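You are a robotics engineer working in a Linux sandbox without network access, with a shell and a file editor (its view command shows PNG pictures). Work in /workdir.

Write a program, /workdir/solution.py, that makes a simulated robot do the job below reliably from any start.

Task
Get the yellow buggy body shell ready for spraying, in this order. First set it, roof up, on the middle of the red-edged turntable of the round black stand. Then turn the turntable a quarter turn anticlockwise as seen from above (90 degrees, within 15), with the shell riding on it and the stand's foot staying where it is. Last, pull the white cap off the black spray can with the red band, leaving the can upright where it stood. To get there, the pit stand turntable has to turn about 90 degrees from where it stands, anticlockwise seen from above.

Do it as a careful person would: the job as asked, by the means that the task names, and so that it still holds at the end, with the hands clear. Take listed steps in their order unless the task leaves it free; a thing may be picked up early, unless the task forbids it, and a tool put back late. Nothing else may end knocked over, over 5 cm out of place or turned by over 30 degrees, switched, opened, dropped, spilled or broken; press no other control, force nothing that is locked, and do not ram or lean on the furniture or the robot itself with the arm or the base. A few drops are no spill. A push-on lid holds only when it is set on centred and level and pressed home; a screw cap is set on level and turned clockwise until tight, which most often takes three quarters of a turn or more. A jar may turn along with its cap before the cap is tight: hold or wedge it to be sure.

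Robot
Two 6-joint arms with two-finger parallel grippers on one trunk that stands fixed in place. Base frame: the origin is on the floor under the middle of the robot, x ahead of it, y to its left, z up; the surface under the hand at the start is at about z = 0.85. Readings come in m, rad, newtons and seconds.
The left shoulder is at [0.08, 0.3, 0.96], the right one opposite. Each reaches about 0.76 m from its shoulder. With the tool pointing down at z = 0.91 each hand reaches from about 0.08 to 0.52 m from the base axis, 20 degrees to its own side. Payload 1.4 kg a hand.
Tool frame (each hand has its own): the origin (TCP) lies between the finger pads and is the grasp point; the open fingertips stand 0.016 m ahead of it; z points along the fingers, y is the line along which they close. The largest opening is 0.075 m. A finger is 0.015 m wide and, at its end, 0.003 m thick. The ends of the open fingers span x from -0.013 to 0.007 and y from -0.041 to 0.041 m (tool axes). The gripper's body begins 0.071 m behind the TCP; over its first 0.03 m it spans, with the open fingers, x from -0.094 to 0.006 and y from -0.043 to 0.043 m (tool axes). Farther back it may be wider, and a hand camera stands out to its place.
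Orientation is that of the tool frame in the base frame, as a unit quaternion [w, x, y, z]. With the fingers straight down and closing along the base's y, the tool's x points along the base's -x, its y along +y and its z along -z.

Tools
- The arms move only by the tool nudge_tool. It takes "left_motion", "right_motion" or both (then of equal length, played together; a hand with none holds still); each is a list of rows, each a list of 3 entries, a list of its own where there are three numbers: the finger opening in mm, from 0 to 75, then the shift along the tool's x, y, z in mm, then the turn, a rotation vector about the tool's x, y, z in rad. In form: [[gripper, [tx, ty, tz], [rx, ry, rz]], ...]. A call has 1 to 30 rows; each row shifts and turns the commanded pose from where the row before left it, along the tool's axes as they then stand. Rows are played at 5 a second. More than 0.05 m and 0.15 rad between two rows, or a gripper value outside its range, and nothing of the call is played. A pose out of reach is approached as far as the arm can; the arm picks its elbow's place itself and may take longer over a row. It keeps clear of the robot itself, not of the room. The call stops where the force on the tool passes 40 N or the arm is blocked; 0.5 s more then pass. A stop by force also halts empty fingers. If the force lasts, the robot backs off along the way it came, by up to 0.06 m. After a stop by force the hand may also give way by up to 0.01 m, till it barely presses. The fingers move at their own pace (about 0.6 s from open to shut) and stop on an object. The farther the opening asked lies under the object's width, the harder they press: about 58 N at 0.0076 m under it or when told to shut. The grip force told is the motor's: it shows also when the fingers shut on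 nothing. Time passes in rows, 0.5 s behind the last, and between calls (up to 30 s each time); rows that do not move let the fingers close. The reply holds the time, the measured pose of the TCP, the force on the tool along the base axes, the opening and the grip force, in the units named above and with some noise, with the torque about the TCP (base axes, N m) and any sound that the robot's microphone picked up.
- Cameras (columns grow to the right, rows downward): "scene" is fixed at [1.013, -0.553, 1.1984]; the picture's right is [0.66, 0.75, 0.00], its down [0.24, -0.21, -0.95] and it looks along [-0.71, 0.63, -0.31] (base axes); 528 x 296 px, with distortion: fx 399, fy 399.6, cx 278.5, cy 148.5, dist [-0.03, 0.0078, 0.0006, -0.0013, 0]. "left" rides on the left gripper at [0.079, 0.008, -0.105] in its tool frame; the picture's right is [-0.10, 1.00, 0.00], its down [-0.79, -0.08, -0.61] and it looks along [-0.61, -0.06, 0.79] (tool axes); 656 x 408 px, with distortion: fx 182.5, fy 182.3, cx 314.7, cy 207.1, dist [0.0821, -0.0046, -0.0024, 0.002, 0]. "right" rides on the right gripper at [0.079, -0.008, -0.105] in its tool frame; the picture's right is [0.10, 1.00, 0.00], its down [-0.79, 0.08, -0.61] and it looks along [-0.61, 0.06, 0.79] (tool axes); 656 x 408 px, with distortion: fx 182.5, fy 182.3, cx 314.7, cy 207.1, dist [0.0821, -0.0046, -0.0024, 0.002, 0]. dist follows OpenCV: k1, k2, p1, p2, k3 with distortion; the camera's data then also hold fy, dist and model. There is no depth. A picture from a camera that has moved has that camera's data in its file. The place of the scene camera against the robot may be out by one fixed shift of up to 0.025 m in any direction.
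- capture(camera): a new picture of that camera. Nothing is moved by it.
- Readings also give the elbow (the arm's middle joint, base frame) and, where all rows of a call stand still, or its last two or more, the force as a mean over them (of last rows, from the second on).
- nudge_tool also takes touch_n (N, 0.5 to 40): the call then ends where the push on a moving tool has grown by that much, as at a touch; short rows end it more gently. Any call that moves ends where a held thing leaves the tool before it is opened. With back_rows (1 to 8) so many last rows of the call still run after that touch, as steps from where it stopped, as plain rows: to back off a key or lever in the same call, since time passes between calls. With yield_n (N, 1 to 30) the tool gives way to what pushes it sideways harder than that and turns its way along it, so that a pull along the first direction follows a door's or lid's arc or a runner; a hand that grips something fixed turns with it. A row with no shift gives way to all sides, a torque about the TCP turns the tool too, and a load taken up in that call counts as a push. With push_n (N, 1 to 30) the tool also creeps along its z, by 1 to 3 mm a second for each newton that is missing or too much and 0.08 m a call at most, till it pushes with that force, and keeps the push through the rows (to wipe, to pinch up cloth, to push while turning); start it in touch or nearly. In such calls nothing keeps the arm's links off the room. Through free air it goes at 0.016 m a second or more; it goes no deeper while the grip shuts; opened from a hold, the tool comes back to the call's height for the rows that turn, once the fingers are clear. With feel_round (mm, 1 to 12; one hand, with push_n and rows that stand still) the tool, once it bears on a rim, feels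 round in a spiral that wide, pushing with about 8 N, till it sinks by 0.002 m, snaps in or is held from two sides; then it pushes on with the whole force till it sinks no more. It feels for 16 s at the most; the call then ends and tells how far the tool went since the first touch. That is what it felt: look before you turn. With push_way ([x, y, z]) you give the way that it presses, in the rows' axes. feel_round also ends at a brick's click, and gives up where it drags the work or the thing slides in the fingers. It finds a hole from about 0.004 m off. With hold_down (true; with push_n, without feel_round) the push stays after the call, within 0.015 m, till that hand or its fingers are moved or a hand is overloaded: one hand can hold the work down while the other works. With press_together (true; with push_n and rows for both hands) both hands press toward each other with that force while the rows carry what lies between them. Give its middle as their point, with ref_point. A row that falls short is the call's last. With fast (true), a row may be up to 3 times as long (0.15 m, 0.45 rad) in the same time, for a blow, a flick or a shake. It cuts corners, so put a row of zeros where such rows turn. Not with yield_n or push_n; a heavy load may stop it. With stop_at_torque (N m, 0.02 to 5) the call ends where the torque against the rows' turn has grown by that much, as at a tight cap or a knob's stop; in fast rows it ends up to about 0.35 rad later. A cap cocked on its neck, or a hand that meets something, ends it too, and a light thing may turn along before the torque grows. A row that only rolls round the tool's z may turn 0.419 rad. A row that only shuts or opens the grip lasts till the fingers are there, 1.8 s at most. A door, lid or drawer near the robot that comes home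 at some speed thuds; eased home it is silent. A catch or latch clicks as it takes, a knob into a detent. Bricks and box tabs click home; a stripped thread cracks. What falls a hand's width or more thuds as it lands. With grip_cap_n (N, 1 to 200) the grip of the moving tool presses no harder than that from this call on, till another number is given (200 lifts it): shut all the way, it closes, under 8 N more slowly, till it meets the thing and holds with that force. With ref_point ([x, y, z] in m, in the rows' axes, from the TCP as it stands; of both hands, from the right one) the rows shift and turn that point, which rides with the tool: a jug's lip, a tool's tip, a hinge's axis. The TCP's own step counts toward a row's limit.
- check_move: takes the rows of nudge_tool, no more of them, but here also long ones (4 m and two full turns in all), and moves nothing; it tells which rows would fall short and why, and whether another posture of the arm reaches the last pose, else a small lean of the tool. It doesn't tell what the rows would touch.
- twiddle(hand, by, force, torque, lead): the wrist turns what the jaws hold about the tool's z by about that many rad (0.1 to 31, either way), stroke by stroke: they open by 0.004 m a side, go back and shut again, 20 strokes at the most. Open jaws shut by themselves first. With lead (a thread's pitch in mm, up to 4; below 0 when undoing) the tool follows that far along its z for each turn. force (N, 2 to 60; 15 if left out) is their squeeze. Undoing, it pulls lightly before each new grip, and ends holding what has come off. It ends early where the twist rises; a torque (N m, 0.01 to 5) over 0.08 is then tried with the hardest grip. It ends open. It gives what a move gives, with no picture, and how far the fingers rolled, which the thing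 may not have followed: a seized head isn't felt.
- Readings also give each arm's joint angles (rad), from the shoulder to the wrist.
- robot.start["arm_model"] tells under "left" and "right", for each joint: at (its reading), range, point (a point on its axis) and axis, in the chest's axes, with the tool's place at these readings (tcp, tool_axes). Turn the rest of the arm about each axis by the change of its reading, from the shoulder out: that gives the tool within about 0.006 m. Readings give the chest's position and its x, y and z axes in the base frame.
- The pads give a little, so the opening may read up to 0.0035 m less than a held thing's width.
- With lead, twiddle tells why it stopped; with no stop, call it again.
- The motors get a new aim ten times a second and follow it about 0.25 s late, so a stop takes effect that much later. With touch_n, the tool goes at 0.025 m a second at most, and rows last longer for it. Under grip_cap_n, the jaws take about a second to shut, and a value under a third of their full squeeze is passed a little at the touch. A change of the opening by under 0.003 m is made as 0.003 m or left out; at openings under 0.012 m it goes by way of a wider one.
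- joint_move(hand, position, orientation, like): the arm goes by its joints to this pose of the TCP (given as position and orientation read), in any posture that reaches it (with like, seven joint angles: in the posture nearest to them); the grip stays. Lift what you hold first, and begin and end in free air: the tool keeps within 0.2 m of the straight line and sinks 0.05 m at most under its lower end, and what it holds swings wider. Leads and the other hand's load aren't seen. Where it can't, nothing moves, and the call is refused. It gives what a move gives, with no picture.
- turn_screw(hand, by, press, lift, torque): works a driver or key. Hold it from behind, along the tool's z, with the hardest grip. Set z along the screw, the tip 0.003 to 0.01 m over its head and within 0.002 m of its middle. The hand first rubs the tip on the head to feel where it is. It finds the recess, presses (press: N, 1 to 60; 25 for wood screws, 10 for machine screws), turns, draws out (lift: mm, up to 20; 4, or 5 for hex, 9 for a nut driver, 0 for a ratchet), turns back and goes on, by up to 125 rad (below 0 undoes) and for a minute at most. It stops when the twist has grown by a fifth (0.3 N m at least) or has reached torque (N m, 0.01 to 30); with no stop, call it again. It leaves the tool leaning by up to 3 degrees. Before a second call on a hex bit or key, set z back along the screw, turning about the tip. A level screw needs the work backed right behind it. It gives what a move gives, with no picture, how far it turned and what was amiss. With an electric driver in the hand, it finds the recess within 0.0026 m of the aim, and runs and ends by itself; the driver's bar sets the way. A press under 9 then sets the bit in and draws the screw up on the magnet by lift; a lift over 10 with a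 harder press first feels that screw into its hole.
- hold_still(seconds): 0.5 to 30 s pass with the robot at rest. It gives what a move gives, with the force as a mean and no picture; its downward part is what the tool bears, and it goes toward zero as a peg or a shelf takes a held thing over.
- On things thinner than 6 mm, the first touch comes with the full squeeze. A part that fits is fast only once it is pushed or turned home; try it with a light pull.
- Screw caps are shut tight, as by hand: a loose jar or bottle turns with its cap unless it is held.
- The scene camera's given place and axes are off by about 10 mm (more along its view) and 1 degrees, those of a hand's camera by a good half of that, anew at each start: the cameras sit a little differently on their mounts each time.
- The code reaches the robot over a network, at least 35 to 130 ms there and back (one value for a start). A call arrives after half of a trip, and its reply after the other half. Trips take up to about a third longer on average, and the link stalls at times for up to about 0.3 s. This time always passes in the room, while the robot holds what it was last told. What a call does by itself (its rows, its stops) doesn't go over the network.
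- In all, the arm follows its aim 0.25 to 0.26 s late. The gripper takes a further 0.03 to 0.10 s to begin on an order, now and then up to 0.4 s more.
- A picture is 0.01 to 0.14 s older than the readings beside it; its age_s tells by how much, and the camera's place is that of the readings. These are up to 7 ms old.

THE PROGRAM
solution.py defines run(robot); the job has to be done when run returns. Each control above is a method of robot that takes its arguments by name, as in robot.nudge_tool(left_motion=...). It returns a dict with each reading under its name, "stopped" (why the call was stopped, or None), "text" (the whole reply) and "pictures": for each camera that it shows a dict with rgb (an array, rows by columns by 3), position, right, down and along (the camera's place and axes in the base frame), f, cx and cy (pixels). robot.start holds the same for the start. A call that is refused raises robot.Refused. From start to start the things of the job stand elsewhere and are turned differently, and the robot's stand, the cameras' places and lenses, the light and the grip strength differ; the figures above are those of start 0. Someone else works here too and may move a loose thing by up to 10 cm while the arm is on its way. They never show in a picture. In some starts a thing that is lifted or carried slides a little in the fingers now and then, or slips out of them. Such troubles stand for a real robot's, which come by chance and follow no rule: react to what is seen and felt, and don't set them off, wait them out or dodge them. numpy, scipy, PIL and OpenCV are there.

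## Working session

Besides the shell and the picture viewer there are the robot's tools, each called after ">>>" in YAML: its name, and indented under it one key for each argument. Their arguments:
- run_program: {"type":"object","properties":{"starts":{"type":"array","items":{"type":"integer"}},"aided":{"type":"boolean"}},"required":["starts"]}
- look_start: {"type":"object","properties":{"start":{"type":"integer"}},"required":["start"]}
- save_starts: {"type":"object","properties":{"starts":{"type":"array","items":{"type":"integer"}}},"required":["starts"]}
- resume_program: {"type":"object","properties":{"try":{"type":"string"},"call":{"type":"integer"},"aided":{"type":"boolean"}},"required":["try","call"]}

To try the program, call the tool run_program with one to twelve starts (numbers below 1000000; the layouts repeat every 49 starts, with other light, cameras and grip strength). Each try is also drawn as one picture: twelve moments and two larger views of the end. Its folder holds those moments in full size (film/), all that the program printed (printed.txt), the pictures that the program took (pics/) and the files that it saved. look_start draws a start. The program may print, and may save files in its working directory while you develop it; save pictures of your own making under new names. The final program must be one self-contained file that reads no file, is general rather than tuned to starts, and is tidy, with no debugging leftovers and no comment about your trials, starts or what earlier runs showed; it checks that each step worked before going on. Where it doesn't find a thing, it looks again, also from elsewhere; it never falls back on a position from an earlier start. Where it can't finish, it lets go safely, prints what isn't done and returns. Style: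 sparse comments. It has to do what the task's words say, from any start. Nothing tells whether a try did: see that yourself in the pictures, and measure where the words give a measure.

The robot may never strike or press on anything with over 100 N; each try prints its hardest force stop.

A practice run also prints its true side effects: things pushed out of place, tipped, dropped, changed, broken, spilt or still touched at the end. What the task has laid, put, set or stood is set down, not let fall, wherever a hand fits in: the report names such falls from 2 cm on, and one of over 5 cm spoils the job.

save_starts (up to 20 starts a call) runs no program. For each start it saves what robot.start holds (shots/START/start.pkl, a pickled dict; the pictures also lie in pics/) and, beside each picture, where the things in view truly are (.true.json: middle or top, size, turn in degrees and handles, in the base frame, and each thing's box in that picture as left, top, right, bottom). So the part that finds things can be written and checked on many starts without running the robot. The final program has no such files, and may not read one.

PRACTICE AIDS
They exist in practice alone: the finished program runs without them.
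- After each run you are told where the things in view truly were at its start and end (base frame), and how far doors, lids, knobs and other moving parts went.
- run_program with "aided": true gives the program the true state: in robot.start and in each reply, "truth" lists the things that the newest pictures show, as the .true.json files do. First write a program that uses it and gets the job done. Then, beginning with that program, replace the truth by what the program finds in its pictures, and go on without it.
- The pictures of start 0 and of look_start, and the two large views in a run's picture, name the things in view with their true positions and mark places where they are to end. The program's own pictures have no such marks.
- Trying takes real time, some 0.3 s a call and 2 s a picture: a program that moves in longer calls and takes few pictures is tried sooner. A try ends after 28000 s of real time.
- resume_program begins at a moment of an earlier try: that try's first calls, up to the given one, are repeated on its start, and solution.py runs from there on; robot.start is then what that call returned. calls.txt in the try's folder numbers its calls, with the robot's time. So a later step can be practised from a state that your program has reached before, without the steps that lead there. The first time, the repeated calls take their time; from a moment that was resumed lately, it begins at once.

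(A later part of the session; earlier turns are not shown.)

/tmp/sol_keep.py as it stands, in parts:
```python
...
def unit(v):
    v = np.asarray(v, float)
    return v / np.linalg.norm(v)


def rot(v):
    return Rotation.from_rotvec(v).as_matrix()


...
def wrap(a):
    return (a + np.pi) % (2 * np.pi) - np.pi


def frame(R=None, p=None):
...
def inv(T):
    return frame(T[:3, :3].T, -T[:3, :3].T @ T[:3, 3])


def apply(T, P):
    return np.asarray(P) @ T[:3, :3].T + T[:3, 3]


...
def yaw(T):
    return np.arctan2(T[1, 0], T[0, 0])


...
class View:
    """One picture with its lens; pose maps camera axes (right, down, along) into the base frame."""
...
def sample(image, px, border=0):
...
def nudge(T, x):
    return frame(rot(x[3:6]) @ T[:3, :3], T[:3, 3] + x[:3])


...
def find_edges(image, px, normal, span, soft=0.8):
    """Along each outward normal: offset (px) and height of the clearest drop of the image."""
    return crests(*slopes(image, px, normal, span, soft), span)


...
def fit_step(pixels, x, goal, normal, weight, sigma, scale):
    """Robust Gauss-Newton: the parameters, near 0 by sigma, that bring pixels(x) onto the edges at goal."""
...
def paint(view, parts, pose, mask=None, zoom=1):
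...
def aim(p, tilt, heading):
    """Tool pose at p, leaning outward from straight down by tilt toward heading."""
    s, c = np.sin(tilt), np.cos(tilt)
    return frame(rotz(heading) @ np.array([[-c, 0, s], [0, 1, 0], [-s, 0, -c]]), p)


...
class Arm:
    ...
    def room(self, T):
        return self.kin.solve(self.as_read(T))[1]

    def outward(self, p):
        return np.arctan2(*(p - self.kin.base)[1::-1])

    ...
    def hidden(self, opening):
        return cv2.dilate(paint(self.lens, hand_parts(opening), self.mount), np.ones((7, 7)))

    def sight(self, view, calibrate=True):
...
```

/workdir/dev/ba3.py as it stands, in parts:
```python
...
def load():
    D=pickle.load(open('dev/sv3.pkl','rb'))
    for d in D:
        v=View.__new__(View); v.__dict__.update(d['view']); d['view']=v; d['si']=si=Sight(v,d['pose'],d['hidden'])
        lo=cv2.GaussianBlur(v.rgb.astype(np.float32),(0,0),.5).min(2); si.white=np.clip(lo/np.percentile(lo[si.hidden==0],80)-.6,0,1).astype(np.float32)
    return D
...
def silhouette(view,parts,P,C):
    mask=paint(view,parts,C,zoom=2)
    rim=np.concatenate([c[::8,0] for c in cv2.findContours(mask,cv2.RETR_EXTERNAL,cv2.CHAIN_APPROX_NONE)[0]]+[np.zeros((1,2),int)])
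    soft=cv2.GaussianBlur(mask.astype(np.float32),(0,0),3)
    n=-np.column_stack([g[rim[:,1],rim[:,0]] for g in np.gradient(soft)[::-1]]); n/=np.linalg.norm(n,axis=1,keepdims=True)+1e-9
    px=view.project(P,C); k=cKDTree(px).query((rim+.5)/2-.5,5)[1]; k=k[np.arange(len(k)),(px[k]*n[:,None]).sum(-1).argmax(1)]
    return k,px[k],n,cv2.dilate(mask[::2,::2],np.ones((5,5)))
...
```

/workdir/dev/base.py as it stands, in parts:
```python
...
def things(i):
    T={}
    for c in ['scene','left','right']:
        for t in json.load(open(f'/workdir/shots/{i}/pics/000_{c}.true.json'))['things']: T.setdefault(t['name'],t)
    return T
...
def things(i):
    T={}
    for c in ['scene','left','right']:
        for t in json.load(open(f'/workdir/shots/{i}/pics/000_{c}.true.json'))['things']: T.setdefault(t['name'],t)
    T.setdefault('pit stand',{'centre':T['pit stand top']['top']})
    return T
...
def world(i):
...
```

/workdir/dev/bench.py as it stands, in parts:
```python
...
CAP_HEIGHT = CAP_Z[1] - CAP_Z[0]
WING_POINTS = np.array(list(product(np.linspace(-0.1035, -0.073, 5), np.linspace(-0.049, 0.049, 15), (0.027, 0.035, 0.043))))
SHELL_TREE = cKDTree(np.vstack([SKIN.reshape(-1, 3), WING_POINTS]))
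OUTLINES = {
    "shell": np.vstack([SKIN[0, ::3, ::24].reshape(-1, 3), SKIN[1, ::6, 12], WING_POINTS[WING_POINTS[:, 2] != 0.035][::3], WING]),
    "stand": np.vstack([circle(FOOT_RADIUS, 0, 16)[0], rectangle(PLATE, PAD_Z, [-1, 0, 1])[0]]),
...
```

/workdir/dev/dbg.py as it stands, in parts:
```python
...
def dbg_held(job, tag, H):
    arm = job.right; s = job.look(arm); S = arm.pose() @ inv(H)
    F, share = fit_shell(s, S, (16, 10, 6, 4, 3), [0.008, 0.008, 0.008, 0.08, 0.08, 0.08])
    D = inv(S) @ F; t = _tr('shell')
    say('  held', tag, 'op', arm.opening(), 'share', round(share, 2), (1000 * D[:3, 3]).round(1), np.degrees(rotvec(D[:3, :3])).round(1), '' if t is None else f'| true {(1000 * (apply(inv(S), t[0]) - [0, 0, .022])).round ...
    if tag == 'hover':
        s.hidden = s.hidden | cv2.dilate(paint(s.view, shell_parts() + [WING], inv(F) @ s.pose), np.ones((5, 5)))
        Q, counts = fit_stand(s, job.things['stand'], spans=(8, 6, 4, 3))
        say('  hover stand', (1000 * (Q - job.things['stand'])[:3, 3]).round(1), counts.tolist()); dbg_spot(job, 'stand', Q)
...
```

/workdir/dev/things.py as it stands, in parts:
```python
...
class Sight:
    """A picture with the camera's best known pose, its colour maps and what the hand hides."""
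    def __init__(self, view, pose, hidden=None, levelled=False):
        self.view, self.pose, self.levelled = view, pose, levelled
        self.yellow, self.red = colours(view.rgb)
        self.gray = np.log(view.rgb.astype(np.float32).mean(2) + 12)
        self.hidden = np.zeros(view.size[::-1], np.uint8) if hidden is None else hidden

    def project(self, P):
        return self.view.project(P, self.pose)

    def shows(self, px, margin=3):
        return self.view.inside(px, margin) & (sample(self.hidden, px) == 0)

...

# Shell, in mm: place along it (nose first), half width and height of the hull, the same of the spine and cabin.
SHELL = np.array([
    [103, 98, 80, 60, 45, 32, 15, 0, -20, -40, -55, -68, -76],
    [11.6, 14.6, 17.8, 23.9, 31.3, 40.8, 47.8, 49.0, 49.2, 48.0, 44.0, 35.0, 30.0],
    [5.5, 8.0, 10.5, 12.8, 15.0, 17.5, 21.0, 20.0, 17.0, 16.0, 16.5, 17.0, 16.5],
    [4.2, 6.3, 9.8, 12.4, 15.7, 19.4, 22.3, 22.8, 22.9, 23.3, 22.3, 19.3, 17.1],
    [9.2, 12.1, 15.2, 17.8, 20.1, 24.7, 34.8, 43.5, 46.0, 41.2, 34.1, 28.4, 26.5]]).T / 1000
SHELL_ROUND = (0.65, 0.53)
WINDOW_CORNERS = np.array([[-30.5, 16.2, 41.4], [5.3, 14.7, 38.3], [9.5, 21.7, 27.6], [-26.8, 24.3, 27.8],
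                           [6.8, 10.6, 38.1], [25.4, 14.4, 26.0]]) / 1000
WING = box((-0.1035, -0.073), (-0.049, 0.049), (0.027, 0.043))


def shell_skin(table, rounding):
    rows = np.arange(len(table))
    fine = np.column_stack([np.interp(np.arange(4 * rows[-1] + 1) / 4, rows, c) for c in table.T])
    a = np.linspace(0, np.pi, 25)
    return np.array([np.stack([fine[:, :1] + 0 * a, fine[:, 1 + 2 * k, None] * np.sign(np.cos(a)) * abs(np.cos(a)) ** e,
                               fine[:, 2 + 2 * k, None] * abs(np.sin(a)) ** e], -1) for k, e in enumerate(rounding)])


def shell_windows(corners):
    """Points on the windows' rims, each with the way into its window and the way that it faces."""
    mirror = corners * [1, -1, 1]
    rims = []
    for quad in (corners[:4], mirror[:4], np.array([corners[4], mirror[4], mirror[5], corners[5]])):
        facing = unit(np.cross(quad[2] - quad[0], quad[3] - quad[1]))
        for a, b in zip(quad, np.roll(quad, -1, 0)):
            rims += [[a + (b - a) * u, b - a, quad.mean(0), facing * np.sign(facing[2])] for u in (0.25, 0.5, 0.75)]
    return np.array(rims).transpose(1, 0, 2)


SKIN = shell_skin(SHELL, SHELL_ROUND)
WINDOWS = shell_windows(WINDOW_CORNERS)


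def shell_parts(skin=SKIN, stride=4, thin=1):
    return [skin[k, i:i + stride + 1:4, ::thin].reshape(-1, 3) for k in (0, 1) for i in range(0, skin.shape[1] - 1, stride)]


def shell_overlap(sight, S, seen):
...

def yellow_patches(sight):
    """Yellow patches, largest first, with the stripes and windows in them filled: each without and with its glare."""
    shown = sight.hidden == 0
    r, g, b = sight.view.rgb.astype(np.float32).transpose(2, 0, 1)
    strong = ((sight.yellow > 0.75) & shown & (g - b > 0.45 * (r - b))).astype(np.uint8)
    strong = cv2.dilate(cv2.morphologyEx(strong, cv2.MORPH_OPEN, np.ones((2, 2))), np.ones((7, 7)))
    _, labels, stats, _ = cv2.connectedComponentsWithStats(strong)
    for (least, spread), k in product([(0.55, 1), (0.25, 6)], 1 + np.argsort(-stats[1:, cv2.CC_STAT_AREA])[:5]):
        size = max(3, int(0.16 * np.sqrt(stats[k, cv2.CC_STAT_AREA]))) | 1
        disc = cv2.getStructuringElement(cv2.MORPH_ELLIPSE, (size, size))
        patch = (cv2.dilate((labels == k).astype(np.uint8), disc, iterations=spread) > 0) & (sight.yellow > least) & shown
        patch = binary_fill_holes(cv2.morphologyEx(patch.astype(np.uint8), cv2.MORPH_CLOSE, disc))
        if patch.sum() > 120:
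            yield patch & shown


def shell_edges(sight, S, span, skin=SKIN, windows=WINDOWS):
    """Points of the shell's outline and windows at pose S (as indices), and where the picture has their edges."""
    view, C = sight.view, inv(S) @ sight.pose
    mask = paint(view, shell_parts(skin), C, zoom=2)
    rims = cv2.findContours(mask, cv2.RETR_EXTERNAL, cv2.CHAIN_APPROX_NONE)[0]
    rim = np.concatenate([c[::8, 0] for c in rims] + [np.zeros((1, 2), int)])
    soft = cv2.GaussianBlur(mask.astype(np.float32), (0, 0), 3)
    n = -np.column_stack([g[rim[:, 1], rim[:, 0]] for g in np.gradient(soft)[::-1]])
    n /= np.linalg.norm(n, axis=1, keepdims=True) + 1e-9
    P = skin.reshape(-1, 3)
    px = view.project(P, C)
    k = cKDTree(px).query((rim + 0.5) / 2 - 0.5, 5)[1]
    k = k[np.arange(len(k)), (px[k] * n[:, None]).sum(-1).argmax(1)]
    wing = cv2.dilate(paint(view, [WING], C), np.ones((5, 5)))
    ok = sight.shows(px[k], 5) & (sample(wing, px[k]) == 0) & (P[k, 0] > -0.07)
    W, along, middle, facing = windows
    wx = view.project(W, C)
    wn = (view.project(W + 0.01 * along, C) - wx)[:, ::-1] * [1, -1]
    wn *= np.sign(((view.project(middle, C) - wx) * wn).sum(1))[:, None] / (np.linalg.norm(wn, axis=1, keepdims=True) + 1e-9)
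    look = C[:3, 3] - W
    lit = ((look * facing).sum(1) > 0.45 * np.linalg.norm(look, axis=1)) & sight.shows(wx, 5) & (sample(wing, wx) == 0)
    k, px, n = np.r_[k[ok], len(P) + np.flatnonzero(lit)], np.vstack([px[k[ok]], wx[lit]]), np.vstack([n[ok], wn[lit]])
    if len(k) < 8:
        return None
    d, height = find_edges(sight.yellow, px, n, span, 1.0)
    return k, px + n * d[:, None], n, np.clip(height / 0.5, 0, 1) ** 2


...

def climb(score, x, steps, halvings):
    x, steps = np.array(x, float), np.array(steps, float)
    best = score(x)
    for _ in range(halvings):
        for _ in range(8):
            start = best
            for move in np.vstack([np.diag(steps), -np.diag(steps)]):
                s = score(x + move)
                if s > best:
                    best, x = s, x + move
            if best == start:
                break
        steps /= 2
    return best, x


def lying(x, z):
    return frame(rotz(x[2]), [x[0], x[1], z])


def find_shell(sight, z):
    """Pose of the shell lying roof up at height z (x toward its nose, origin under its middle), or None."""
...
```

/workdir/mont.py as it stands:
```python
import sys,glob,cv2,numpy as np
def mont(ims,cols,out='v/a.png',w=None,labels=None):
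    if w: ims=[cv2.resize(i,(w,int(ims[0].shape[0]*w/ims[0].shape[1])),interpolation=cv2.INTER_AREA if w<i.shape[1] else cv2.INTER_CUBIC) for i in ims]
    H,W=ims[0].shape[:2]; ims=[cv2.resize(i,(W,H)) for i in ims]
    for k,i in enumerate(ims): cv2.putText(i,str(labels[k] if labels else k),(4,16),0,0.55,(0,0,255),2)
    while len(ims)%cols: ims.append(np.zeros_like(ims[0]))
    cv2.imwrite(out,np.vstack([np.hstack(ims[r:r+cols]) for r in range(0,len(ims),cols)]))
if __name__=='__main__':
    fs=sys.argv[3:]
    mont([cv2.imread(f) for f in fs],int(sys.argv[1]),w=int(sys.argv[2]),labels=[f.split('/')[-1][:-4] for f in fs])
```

View /workdir/v/a.png

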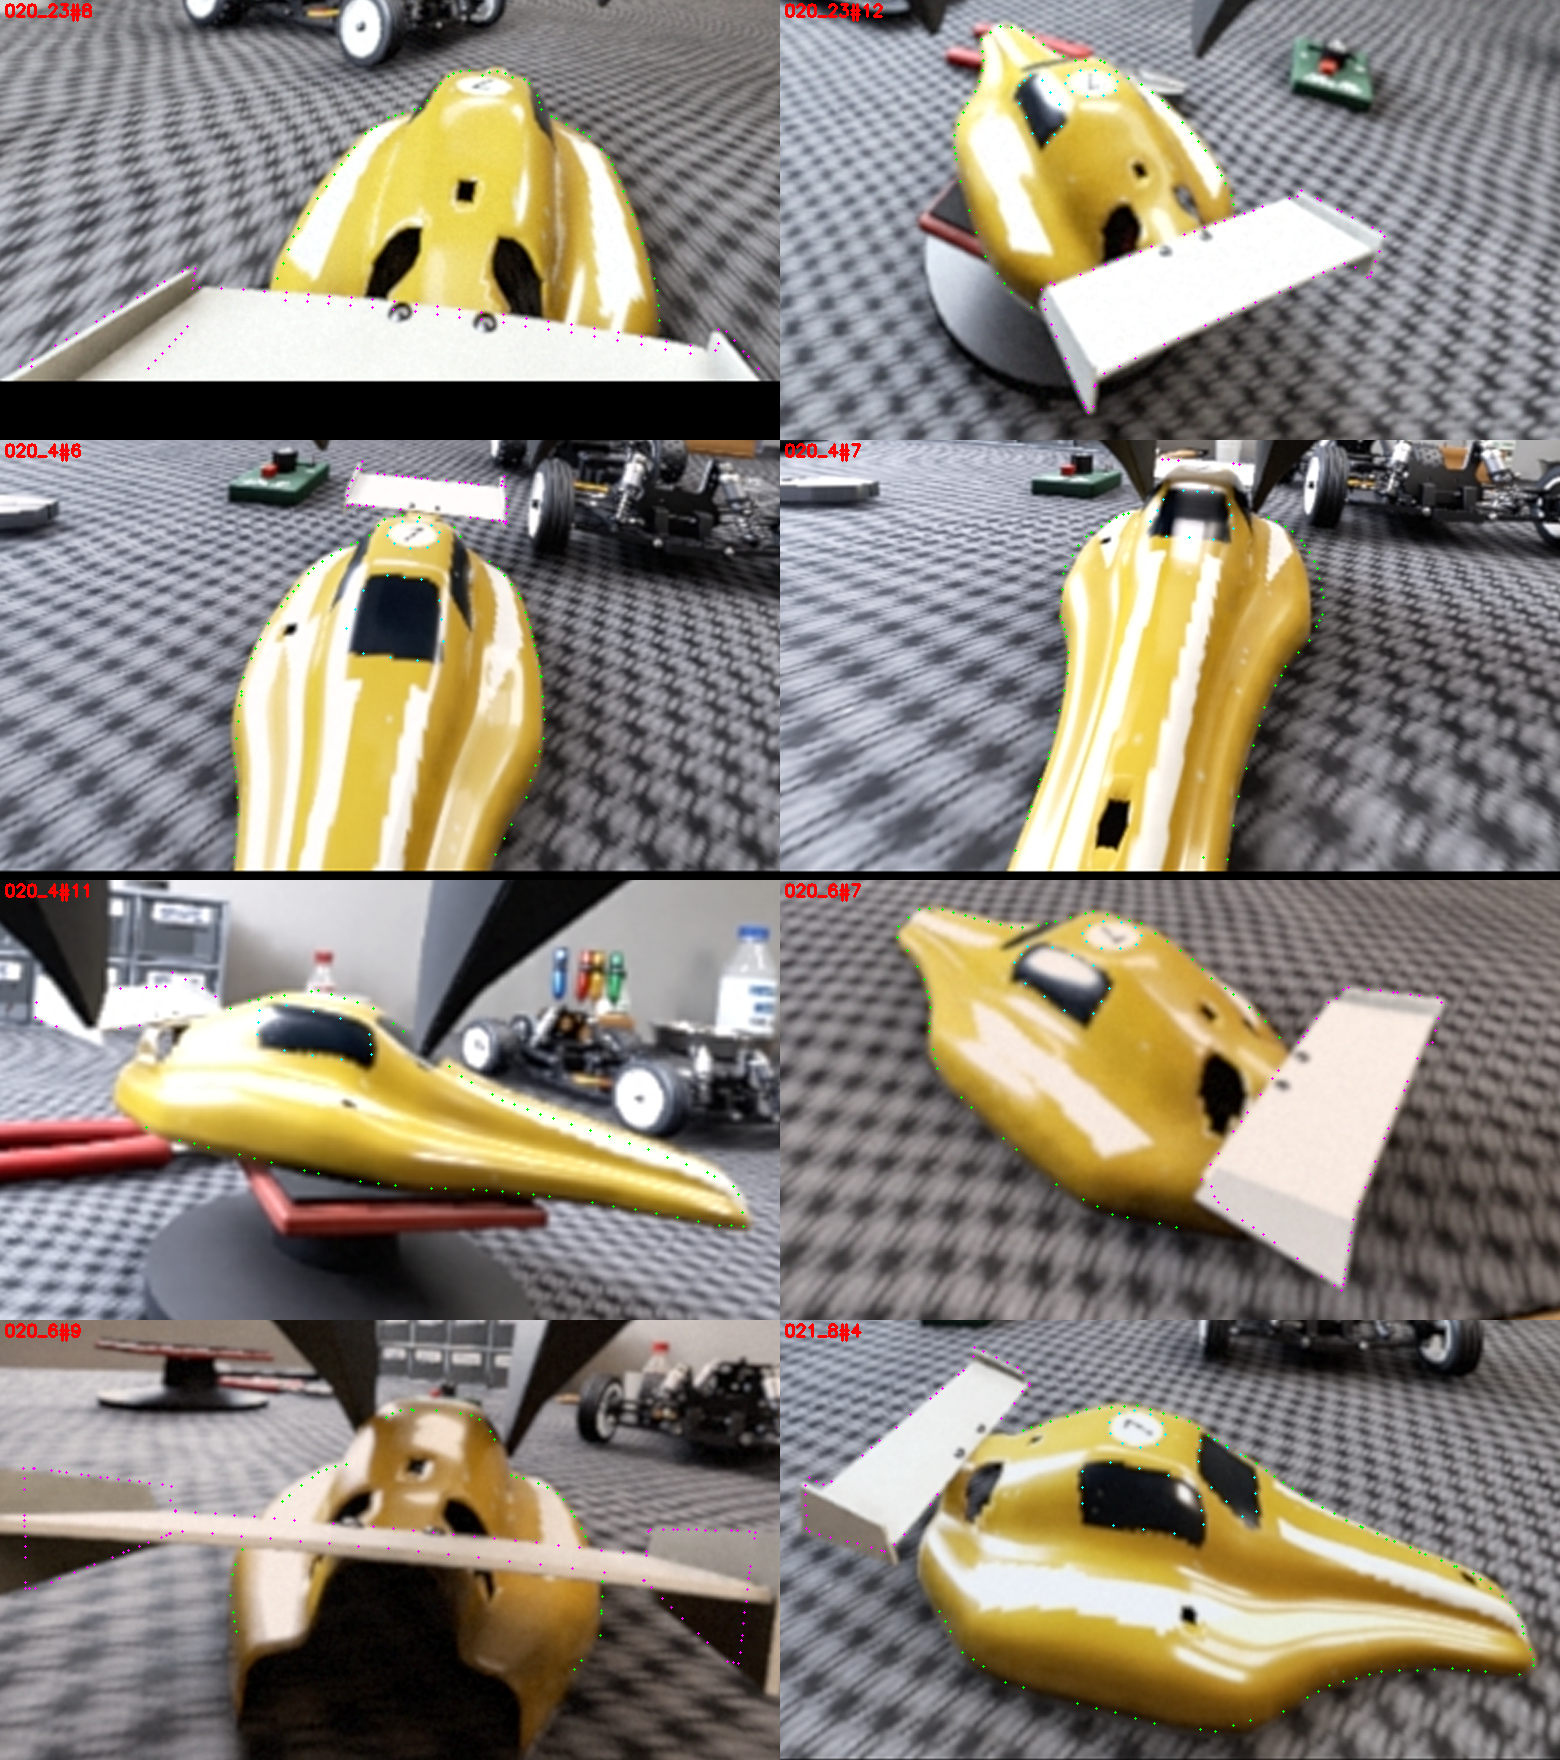

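```bash
cd /workdir; cp dev/things.py dev/things2.py; python3 - <<'E'
s=open('/workdir/dev/things.py').read()
a=s.index('# Shell, in mm'); b=s.index('def yellow_patches')
s=s[:a]+'''# Shell, in mm: place along it (nose first), half width and height of the hull, the same of the spine and cabin.
SHELL = np.array([
    [103.5, 98, 80, 60, 45, 32, 15, 0, -20, -40, -55, -68, -76],
    [9.9, 13.9, 17.4, 23.5, 30.5, 39.5, 47.4, 49.1, 49.1, 48.4, 43.8, 35.2, 30.2],
    [3.3, 6.1, 8.2, 9.3, 11.5, 14.1, 19.1, 22.5, 21.3, 18.4, 17.0, 16.0, 16.1],
    [4.8, 7.6, 11.5, 13.7, 16.3, 19.6, 22.3, 22.1, 22.2, 22.5, 21.5, 18.4, 16.4],
    [6.4, 8.4, 11.8, 14.5, 17.2, 22.5, 32.2, 41.6, 45.1, 39.9, 32.5, 26.8, 25.5]]).T / 1000
SIDE_WINDOW = np.array([[-32, 16.1, 41.5], [5.5, 14.5, 37.6], [9.4, 22.6, 26.8], [-28.2, 24.9, 26.9]]) / 1000
WINDSCREEN = np.array([[5.1, 11.2, 38.2], [5.1, -11.2, 38.2], [24.9, -15.6, 26.3], [24.9, 15.6, 26.3]]) / 1000
ROUNDEL = np.array([[10.9 * np.cos(a) - 17.2, 10.9 * np.sin(a), 42.9 - 0.7 * np.cos(a)] for a in np.arange(8) * np.pi / 4]) / 1000
WING_BLADE = np.array([[x, y, z + d] for x, z in ((-76.5, 27.8), (-102.6, 36.5)) for y in (-43.2, 43.2) for d in (-0.6, 0.6)]) / 1000
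WING_END = np.array([[x, y, z] for x, span in ((-79.5, (25.2, 34.1)), (-103.5, (27.6, 43))) for y in (42, 43.2) for z in span]) / 1000
WING = [WING_BLADE, WING_END, WING_END * [1, -1, 1]]
WING_RIMS = np.vstack([np.linspace(P[i], P[i + k], 24) for P in WING for k in (1, 2, 4) for i in range(8) if not i & k])


def shell_skin():
    rows = np.arange(len(SHELL))
    fine = np.column_stack([np.interp(np.arange(4 * rows[-1] + 1) / 4, rows, c) for c in SHELL.T])
    a = np.linspace(0, np.pi, 25)
    return np.array([np.stack([fine[:, :1] + 0 * a, fine[:, 1 + 2 * k, None] * np.sign(np.cos(a)) * abs(np.cos(a)) ** e,
                               fine[:, 2 + 2 * k, None] * abs(np.sin(a)) ** e], -1) for k, e in enumerate((0.574, 0.523))])


def shell_marks():
    """Points on the rims of windows and roundel, each with the rim's direction, its mark's middle and the way that it faces."""
    rims = []
    for mark in (SIDE_WINDOW, SIDE_WINDOW * [1, -1, 1], WINDSCREEN, ROUNDEL):
        facing = unit(np.cross(mark[2] - mark[0], mark[3] - mark[1]))
        places = [0.5] if mark is ROUNDEL else [0.25, 0.5, 0.75]
        for a, b in zip(mark, np.roll(mark, -1, 0)):
            rims += [[a + (b - a) * u, b - a, mark.mean(0), facing * np.sign(facing[2])] for u in places]
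    return np.array(rims).transpose(1, 0, 2)


SKIN, MARKS = shell_skin(), shell_marks()
HULL, COARSE_HULL = ([SKIN[k, i:i + stride + 1:4, ::thin].reshape(-1, 3) for k in (0, 1) for i in range(0, SKIN.shape[1] - 1, stride)]
                     for stride, thin in ((4, 1), (12, 3)))


def shell_overlap(sight, S, seen):
    """Share of agreement between the yellow patch and the shell's outline at pose S."""
    C = inv(S) @ sight.pose
    body = paint(sight.view, COARSE_HULL, C)[::2, ::2] > 0
    shown = body & (sight.hidden[::2, ::2] == 0) & (paint(sight.view, WING, C)[::2, ::2] == 0)
    return (seen & shown).sum() / max((seen | shown).sum(), 1)


'''+s[b:]
a=s.index('def shell_edges'); b=s.index('def climb')
s=s[:a]+'''def silhouette(view, parts, P, C):
    """Those of the points P that lie on the outline of the parts, their pixels and outward normals, and the parts' mask."""
    mask = paint(view, parts, C, zoom=2)
    rims = cv2.findContours(mask, cv2.RETR_EXTERNAL, cv2.CHAIN_APPROX_NONE)[0]
    rim = np.concatenate([c[::8, 0] for c in rims] + [np.zeros((1, 2), int)])
    soft = cv2.GaussianBlur(mask.astype(np.float32), (0, 0), 3)
    n = -np.column_stack([g[rim[:, 1], rim[:, 0]] for g in np.gradient(soft)[::-1]])
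    n /= np.linalg.norm(n, axis=1, keepdims=True) + 1e-9
    px = view.project(P, C)
    k = cKDTree(px).query((rim + 0.5) / 2 - 0.5, 5)[1]
    k = k[np.arange(len(k)), (px[k] * n[:, None]).sum(-1).argmax(1)]
    return P[k], px[k], n, cv2.dilate(mask[::2, ::2], np.ones((5, 5)))


def shell_edges(sight, S, span):
    """Points of the shell's hull, marks and wing at pose S, and where the picture has their edges."""
    view, C = sight.view, inv(S) @ sight.pose
    *hull, hull_mask = silhouette(view, HULL, SKIN.reshape(-1, 3), C)
    *wing, wing_mask = silhouette(view, WING, WING_RIMS, C)
    W, along, middle, facing = MARKS
    px, look = view.project(W, C), C[:3, 3] - W
    n = (view.project(W + 0.01 * along, C) - px)[:, ::-1] * [1, -1]
    n *= np.sign(((view.project(middle, C) - px) * n).sum(1))[:, None] / (np.linalg.norm(n, axis=1, keepdims=True) + 1e-9)
    kinds = [(*hull, sight.yellow, 0.8, (hull[0][:, 0] > -0.07) & (sample(wing_mask, hull[1]) == 0)),
             (W, px, n, sight.yellow, 0.8, ((look * facing).sum(1) > 0.4 * np.linalg.norm(look, axis=1)) & (sample(wing_mask, px) == 0)),
             (*wing, sight.white, 0, (sample(hull_mask, wing[1]) == 0) | (C[0, 3] < -0.07))]
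    found = []
    for P, px, n, image, bleed, use in kinds:
        use = use & sight.shows(px, 5)
        if use.any():
            d, height = find_edges(image, px[use], n[use], span, 1.0)
            found.append((P[use], px[use] + n[use] * (d[:, None] - bleed), n[use], np.clip(height / 0.5, 0, 1) ** 2))
    return [np.concatenate(a) for a in zip(*found)]


def fit_shell(sight, S, spans=(8, 5, 4, 3), sigma=(0.01, 0.01, 0.0015, 0.008, 0.008, 0.1)):
    """Refines a pose of the shell; also gives the share of its edges that the picture bears out."""
    x = np.zeros(6)
    for span in spans:
        edges = shell_edges(sight, nudge(S, x), span)
        if not edges:
            return S, 0.0
        P, goal, n, w = edges
        x, r = fit_step(lambda x: sight.project(apply(nudge(S, x), P)), x, goal, n, w / 2, sigma, 0.4 * span)
    return nudge(S, x), ((abs(r) < 2) & (w > 0.2)).sum() / max(len(r), 30)


'''+s[b:]
s=s.replace('''if hidden is None else hidden
''','''if hidden is None else hidden
        pale = cv2.GaussianBlur(view.rgb.astype(np.float32), (0, 0), 0.5).min(2)
        self.white = np.clip(pale / max(np.percentile(pale[self.hidden == 0], 80), 1) - 0.6, 0, 1).astype(np.float32)
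''')
open('/workdir/dev/things.py','w').write(s)
s=open('/workdir/dev/bench.py').read()
s=s.replace("np.linspace(-0.1035, -0.073, 5), np.linspace(-0.049, 0.049, 15), (0.027, 0.035, 0.043)","np.linspace(-0.1035, -0.077, 5), np.linspace(-0.0435, 0.0435, 15), (0.026, 0.035, 0.043)")
s=s.replace("WING_POINTS[WING_POINTS[:, 2] != 0.035][::3], WING]","WING_POINTS[WING_POINTS[:, 2] != 0.035][::3], *WING[1:]]")
open('/workdir/dev/bench.py','w').write(s)
for f in ('job','dbg'):
    s=open(f'/workdir/dev/{f}.py').read().replace("shell_parts() + [WING]","HULL + WING"); open(f'/workdir/dev/{f}.py','w').write(s)
E
cat > dev/t49.py <<'E'
exec(open('dev/base.py').read())
if 'old' in sys.argv: exec(open('dev/things2.py').read())
D=pickle.load(open('dev/sv3.pkl','rb')); X=pickle.load(open('dev/ba3.pkl','rb'))[1]; rng=np.random.default_rng(0); E=[]
for d,x in zip(D,X):
    v=View.__new__(View); v.__dict__.update(d['view']); si=Sight(v,d['pose'],d['hidden'])
    ref=d['pose']@inv(nudge(d['pose'],x))@d['S']
    if d['dist']<.17:
        out=[]
        for o in (-.008,0,.008):
            S=ref@lying([o,.003,.03],0); S=S if d['held'] else lying([*S[:2,3],yaw(S)],d['S'][2,3])
            F,sh=fit_shell(si,S,(14,9,6,4,3),*([[.008]*3+[.08]*3] if d['held'] else [])); e=inv(ref)@F; out.append(f"{(1000*e[:3,3]).round(1)} {np.degrees(yaw(e)):.1f} {sh:.2f}")
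        print(d['n'],round(d['az']),'held' if d['held'] else '',' | '.join(out),'truth',(1000*(inv(d['S'])@ref)[:3,3]).round(1))
    else:
        F=find_shell(si,d['S'][2,3])
        if F is None: print(d['n'],'MISS'); continue
        e=inv(ref)@F; E.append([*1000*e[:2,3],np.degrees(yaw(e)),*1000*(F-d['S'])[:2,3],np.degrees(wrap(yaw(F)-yaw(d['S'])))])
        if np.hypot(*E[-1][:2])>2.5 or abs(E[-1][5])>1.5: print(d['n'],round(d['az']),round(d['el']),np.round(E[-1],1))
print('rms',np.sqrt((np.array(E)**2).mean(0)).round(2),'mean',np.mean(E,0).round(2))
E
export OMP_NUM_THREADS=1; (python3 dev/t49.py old > v/o.txt 2>&1 &  python3 dev/t49.py > v/n.txt 2>&1; wait); cat v/o.txt v/n.txt
```

```text
016_4#9 6  [-0.8  0.7  0.1] -1.2 0.72 | [-0.7  0.7  0.2] -1.4 0.72 | [-0.7  0.9  0.2] -1.5 0.68 truth [-1.7  0.   1.1]
016_4#10 2 held [-11.6   2.4  -6.2] 0.1 0.60 | [-3.5 -0.7 -1.8] 4.1 0.55 | [-0.8  0.  -1.5] -0.0 0.81 truth [-13.3   0.1  -2.5]
016_4#11 1 held [-6.7  1.  -1.5] 0.4 0.51 | [-0.9 -0.4  2.8] 0.1 0.72 | [-0.4 -0.5  3.4] 0.4 0.73 truth [-11.6  -2.5  -6.2]
016_4#13 -71 15 [ 0.5 -2.8 -0.   1.6  3.5  0. ]
016_4#14 -121 30 [-2.5 -2.5  1.1 -2.4  0.9  1.3]
017_4#5 7  [-1.4  0.9 -0.1] -3.4 0.67 | [-1.4  0.9 -0.1] -3.3 0.69 | [-1.4  0.8 -0. ] -3.3 0.69 truth [-1.7  0.8  1.2]
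017_4#6 6 held [-7.7  1.9 -2.6] -0.5 0.61 | [-4.9 -1.1 -1.9] 0.9 0.69 | [-1.1 -0.5 -1.3] 0.3 0.75 truth [-12.3   0.7  -2.2]
017_4#7 4 held [-6.8  0.1 -0. ] 5.1 0.48 | [-0.6 -0.3  3.5] -0.0 0.71 | [-0.6 -0.2  3.5] -0.1 0.72 truth [-11.6  -1.8  -5.6]
020_23#8 -178  [-9.3 -1.5  1.7] -1.0 0.64 | [-8.5 -1.5  1.6] -0.2 0.63 | [-7.2 -1.4  1.4] -0.1 0.69 truth [-2.4  2.1 -1. ]
020_23#9 -178 held [-8.1 -1.  -1.1] 2.2 0.27 | [ 4.4 -0.8 -1.9] 2.4 0.43 | [ 4.  -1.  -1.3] 2.3 0.37 truth [ 1.4  6.1 -0.7]
020_23#12 153 41 [-2.1  0.7  1.4  0.1  0.2  1.7]
020_4#6 6  [-1.   0.7  0.2] -2.0 0.68 | [-0.6  0.8  0.2] -2.4 0.73 | [-0.7  0.9  0.2] -2.3 0.65 truth [-1.7 -0.1  1.1]
020_4#7 6 held [-10.4  -0.1  -5.7] 0.4 0.63 | [-5.4 -1.3 -4.1] 1.0 0.65 | [-0.8 -0.1 -2.2] 0.1 0.76 truth [-12.4   1.5  -2. ]
020_4#9 4 held [-7.5 -0.7 -0.2] 5.0 0.44 | [-0.9 -0.1  0.7] -0.3 0.69 | [-0.8 -0.4  1.8] -0.1 0.70 truth [-12.6  -2.7  -6.6]
020_4#11 -76 15 [ 0.1 -3.   0.2  2.   2.9  0.3]
020_4#12 -123 30 [-4.6 -3.3  1.  -4.2  2.   1.3]
020_6#8 -175  [-5.8 -2.   0.2] 0.9 0.60 | [-3.9 -2.1 -0.1] 1.6 0.57 | [-2.9 -2.2 -0.5] 1.6 0.60 truth [-4.9 -4.9  0.2]
020_6#9 -175 held [-8.   1.8  1.9] 1.8 0.37 | [-2.   1.6  1.4] 2.0 0.47 | [7.7 1.4 0.5] 1.8 0.37 truth [ 8.7 -3.4 -5.9]
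020_6#11 -177 held [-4.5 -0.   2. ] 2.6 0.17 | [-2.2  0.5  2.7] 0.8 0.20 | [ 6.2 -0.5  0.8] 2.6 0.13 truth [14.7  3.6 -8.5]
020_6#15 104 12 [-2.4  5.1 -2.7  1.  -2.1 -2.9]
021_17#4 173 36 [-5.2  1.4 -0.1 -3.3 -3.1  0.4]
021_17#8 175 34 [-7.7  2.2  3.7 -9.9 -6.4  4. ]
021_17#10 173 34 [-10.5   2.    3.8 -10.9  -6.9   4. ]
021_7#5 0  [-10.6   3.2  -2. ] 3.8 0.44 | [-1.  -0.5  0.7] 6.0 0.68 | [-0.9  0.2  0.2] -0.9 0.47 truth [ 1.8 -2.1  1. ]
021_7#6 -1 held [-0.5  0.2  1.4] -0.2 0.69 | [-0.4  0.3  1.6] -0.2 0.68 | [-0.5  0.3  1.5] -0.2 0.70 truth [-9.8 -2.1 -6.3]
021_7#9 MISS
021_7#11 -79 13 [ 1.  -3.   0.7 -0.3  4.9  0.8]
021_7#12 -120 14 [-4.9 -5.5  2.2 -3.6  1.5  2.4]
0_015 MISS
0_034 MISS
7_023 -6 58 [-1.5 -0.5  2.1 -8.1 -7.9  2.3]
7_053 -8 38 [-1.7 -0.5  2.  -7.6 -7.1  2.1]
7_058 22 37 [-1.   0.3 -2.8 -3.6 -9.8 -3. ]
7_062 52 37 [-12.4   1.7  10.8  13.3 -18.   11. ]
7_067 82 37 [ 0.1  0.5  1.3  7.7 -8.2  1.5]
45_018 129  [-1.9  0.5  0.7] 0.1 0.90 | [-1.9  0.5  0.7] 0.0 0.90 | [-1.8  0.5  0.6] 0.1 0.89 truth [ 7.9  5.  -0.8]
45_023 MISS
45_047 158 35 [-3.7  0.6  0.4 -6.7  9.7  0.1]
rms [2.71 1.41 1.7  6.98 5.69 1.79] mean [-1.57  0.01  0.41 -0.77  0.06  0.45]
016_4#9 6  [-0.2 -0.2 -0.1] 0.5 0.85 | [-0.1 -0.2 -0. ] 0.5 0.87 | [ 0.  -0.2 -0. ] 0.5 0.88 truth [-1.7  0.   1.1]
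016_4#10 2 held [-11.8   2.3  -8.5] 0.2 0.60 | [-7.2  1.  -5.3] 0.4 0.68 | [-0.1  0.2 -0.2] -0.2 0.74 truth [-13.3   0.1  -2.5]
016_4#11 1 held [-7.6  0.7 -3.9] 0.9 0.62 | [-0.3 -0.7  0. ] 0.5 0.69 | [-0.3 -0.7 -0. ] 0.5 0.69 truth [-11.6  -2.5  -6.2]
017_4#5 7  [-0.2 -0.1 -0.1] 0.6 0.87 | [-0.1 -0.1 -0.1] 0.6 0.91 | [ 0.2 -0.1  0.1] 0.6 0.90 truth [-1.7  0.8  1.2]
017_4#6 6 held [-7.8 -0.2 -6.1] 0.7 0.59 | [-6.4 -0.8 -5.3] 1.0 0.65 | [-0.   0.2  0. ] -0.1 0.72 truth [-12.3   0.7  -2.2]
017_4#7 4 held [-9.1 -1.   0.6] 5.1 0.50 | [-0.2 -0.6  0.1] 0.4 0.70 | [-0.3 -0.6  0.4] 0.3 0.71 truth [-11.6  -1.8  -5.6]
020_23#8 -178  [ 0.2  0.1 -0.1] -0.1 0.54 | [ 0.3  0.  -0.1] -0.1 0.56 | [-0.   0.4  0.2] 0.2 0.53 truth [-2.4  2.1 -1. ]
020_23#9 -178 held [-0.2  0.7 -0.3] 0.4 0.53 | [-0.   0.7 -0.3] 0.4 0.53 | [ 2.8 -1.2 -1. ] 0.6 0.59 truth [ 1.4  6.1 -0.7]
020_4#6 6  [ 0.  -0.1  0. ] 0.5 0.84 | [ 0.  -0.2  0.1] 0.5 0.85 | [ 0.1 -0.2  0.1] 0.6 0.86 truth [-1.7 -0.1  1.1]
020_4#7 6 held [-9.3 -1.  -7.6] 1.1 0.60 | [-6.  -1.9 -6. ] 1.4 0.71 | [-0.   0.3 -0.1] -0.3 0.69 truth [-12.4   1.5  -2. ]
020_4#9 4 held [-8.3 -2.2  1.1] 5.6 0.49 | [-0.5 -0.8  0.2] 0.5 0.68 | [-0.4 -1.  -0.3] 0.7 0.70 truth [-12.6  -2.7  -6.6]
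020_4#12 -123 30 [-0.6 -0.6  1.2  0.6  1.9  1.5]
020_6#8 -175  [-0.5  0.5  0.4] 0.4 0.67 | [-0.4  0.3  0.2] 0.4 0.64 | [ 3.5 -1.  -1.2] -0.1 0.34 truth [-4.9 -4.9  0.2]
020_6#9 -175 held [0.1 2.4 2. ] 4.2 0.46 | [0.7 0.7 1.8] 0.9 0.44 | [1.1 0.8 1.7] 0.9 0.45 truth [ 8.7 -3.4 -5.9]
020_6#11 -177 held [ 0.5  2.4 -0.1] 3.5 0.30 | [ 0.3 -0.3 -0.6] -0.5 0.46 | [ 0.4 -0.3 -0.6] -0.6 0.47 truth [14.7  3.6 -8.5]
020_6#15 104 12 [-2.7  5.  -3.2  1.3 -2.1 -3.5]
021_17#8 175 34 [ 4.8  0.5  0.3  1.9 -2.1  0.6]
021_17#10 173 34 [ 3.2  0.5  0.3  1.8 -1.7  0.5]
021_7#5 0  [-0.3  0.  -0.2] -0.0 0.86 | [-0.3  0.  -0.2] -0.0 0.85 | [-0.2  0.  -0.1] -0.0 0.82 truth [ 1.8 -2.1  1. ]
021_7#6 -1 held [ 0.2 -0.2  2. ] 0.2 0.60 | [ 0.2 -0.3  2. ] 0.3 0.64 | [ 0.3 -0.3  2.2] 0.3 0.66 truth [-9.8 -2.1 -6.3]
021_7#12 -120 14 [-4.4 -4.9  2.7 -2.8  1.6  2.9]
0_015 MISS
0_034 MISS
7_062 52 37 [ -3.7   0.9   4.4   5.7 -13.8   4.6]
45_018 129  [-0.  -0.1 -0. ] -0.0 0.85 | [-0.  -0.1 -0. ] -0.0 0.85 | [-0.  -0.1 -0. ] -0.0 0.85 truth [ 7.9  5.  -0.8]
45_023 MISS
rms [1.1  0.91 0.8  6.27 5.26 0.95] mean [-0.07  0.02  0.13 -0.05  0.36  0.17]
```

```bash
cd /workdir; cat > dev/t50.py <<'E'
exec(open('dev/base.py').read())
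deg=lambda a:int(round(np.degrees(a)))
B,L,R=world(8); k=R.kin; print(k.base,k.length,k.offset,k.lead,k.range)
for i in range(49):
    B,L,R=world(i); S=B.things['shell']; p=apply(S,[-.012,0,0]); o=R.outward(p); rel=wrap(yaw(S)-o)
    best=[]
    for tmax in (.8,.95):
        hs=[(R.room(S@aim([-.012,0,.044],t,e)),t,e) for t in np.arange(.2,tmax+.01,.05) for e in (0,np.pi)]
        best.append(max(hs))
    if best[0][0]<.15:
        line=f"{i} p {p[:2].round(3)} r {np.hypot(*(p-k.base)[:2]):.3f} rel {deg(rel)} stand {(B.things['stand']-S)[:2,3].round(2)} room {best[0][0]:.2f} {best[1][0]:.2f} e{deg(best[1][2])} |"
        for roll in (0,10,20):
            for sk in (0,10,20,30,40,50):
                r=max(R.room(S@frame(p=[-.012,0,.044])@frame(rot([np.radians(roll)*b,0,0]))@aim([0,0,0],t,e+np.radians(sk)*a)) for t in np.arange(.2,.91,.1) for e in (0,np.pi) for a in (1,-1) for b in (1,-1))
                if r>.08: line+=f' roll{roll}:skew{sk}'; break
        print(line)
E
python3 dev/t50.py
```

```text
[ 0.0601 -0.2999  0.96  ] [0.264  0.2523 0.0741] [0.044  0.0001 0.1663] 0.020000249598453337 [[-2.5831  3.0194]
 [-1.5359  2.0595]
 [ 0.      0.    ]
 [ 0.0349  3.0543]
 [-1.5359  1.5359]
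 [ 0.0349  3.1067]
 [-2.0595  2.0595]]
8 p [ 0.632 -0.315] r 0.573 rel -95 stand [-0.01  0.28] room -0.74 -0.74 e180 | roll0:skew30 roll10:skew10 roll20:skew0
9 p [ 0.544 -0.254] r 0.486 rel 95 stand [-0.02  0.19] room 0.13 0.13 e180 | roll0:skew0 roll10:skew0 roll20:skew0
10 p [ 0.546 -0.267] r 0.487 rel 94 stand [0.03 0.2 ] room 0.13 0.13 e180 | roll0:skew0 roll10:skew0 roll20:skew0
14 p [ 0.672 -0.304] r 0.612 rel 95 stand [-0.05  0.24] room -1.07 -1.07 e180 | roll0:skew40 roll10:skew30 roll20:skew10
38 p [ 0.567 -0.246] r 0.509 rel -99 stand [0.   0.21] room 0.06 0.06 e180 | roll0:skew10 roll10:skew0 roll20:skew0
41 p [ 0.637 -0.325] r 0.578 rel 124 stand [-0.01  0.22] room 0.14 0.43 e180 | roll0:skew0 roll10:skew0 roll20:skew0
42 p [ 0.572 -0.312] r 0.512 rel -93 stand [-0.    0.22] room -0.30 -0.30 e180 | roll0:skew10 roll10:skew0 roll20:skew0
48 p [ 0.595 -0.301] r 0.535 rel 85 stand [-0.03  0.24] room -0.45 -0.45 e0 | roll0:skew20 roll10:skew0 roll20:skew0
```

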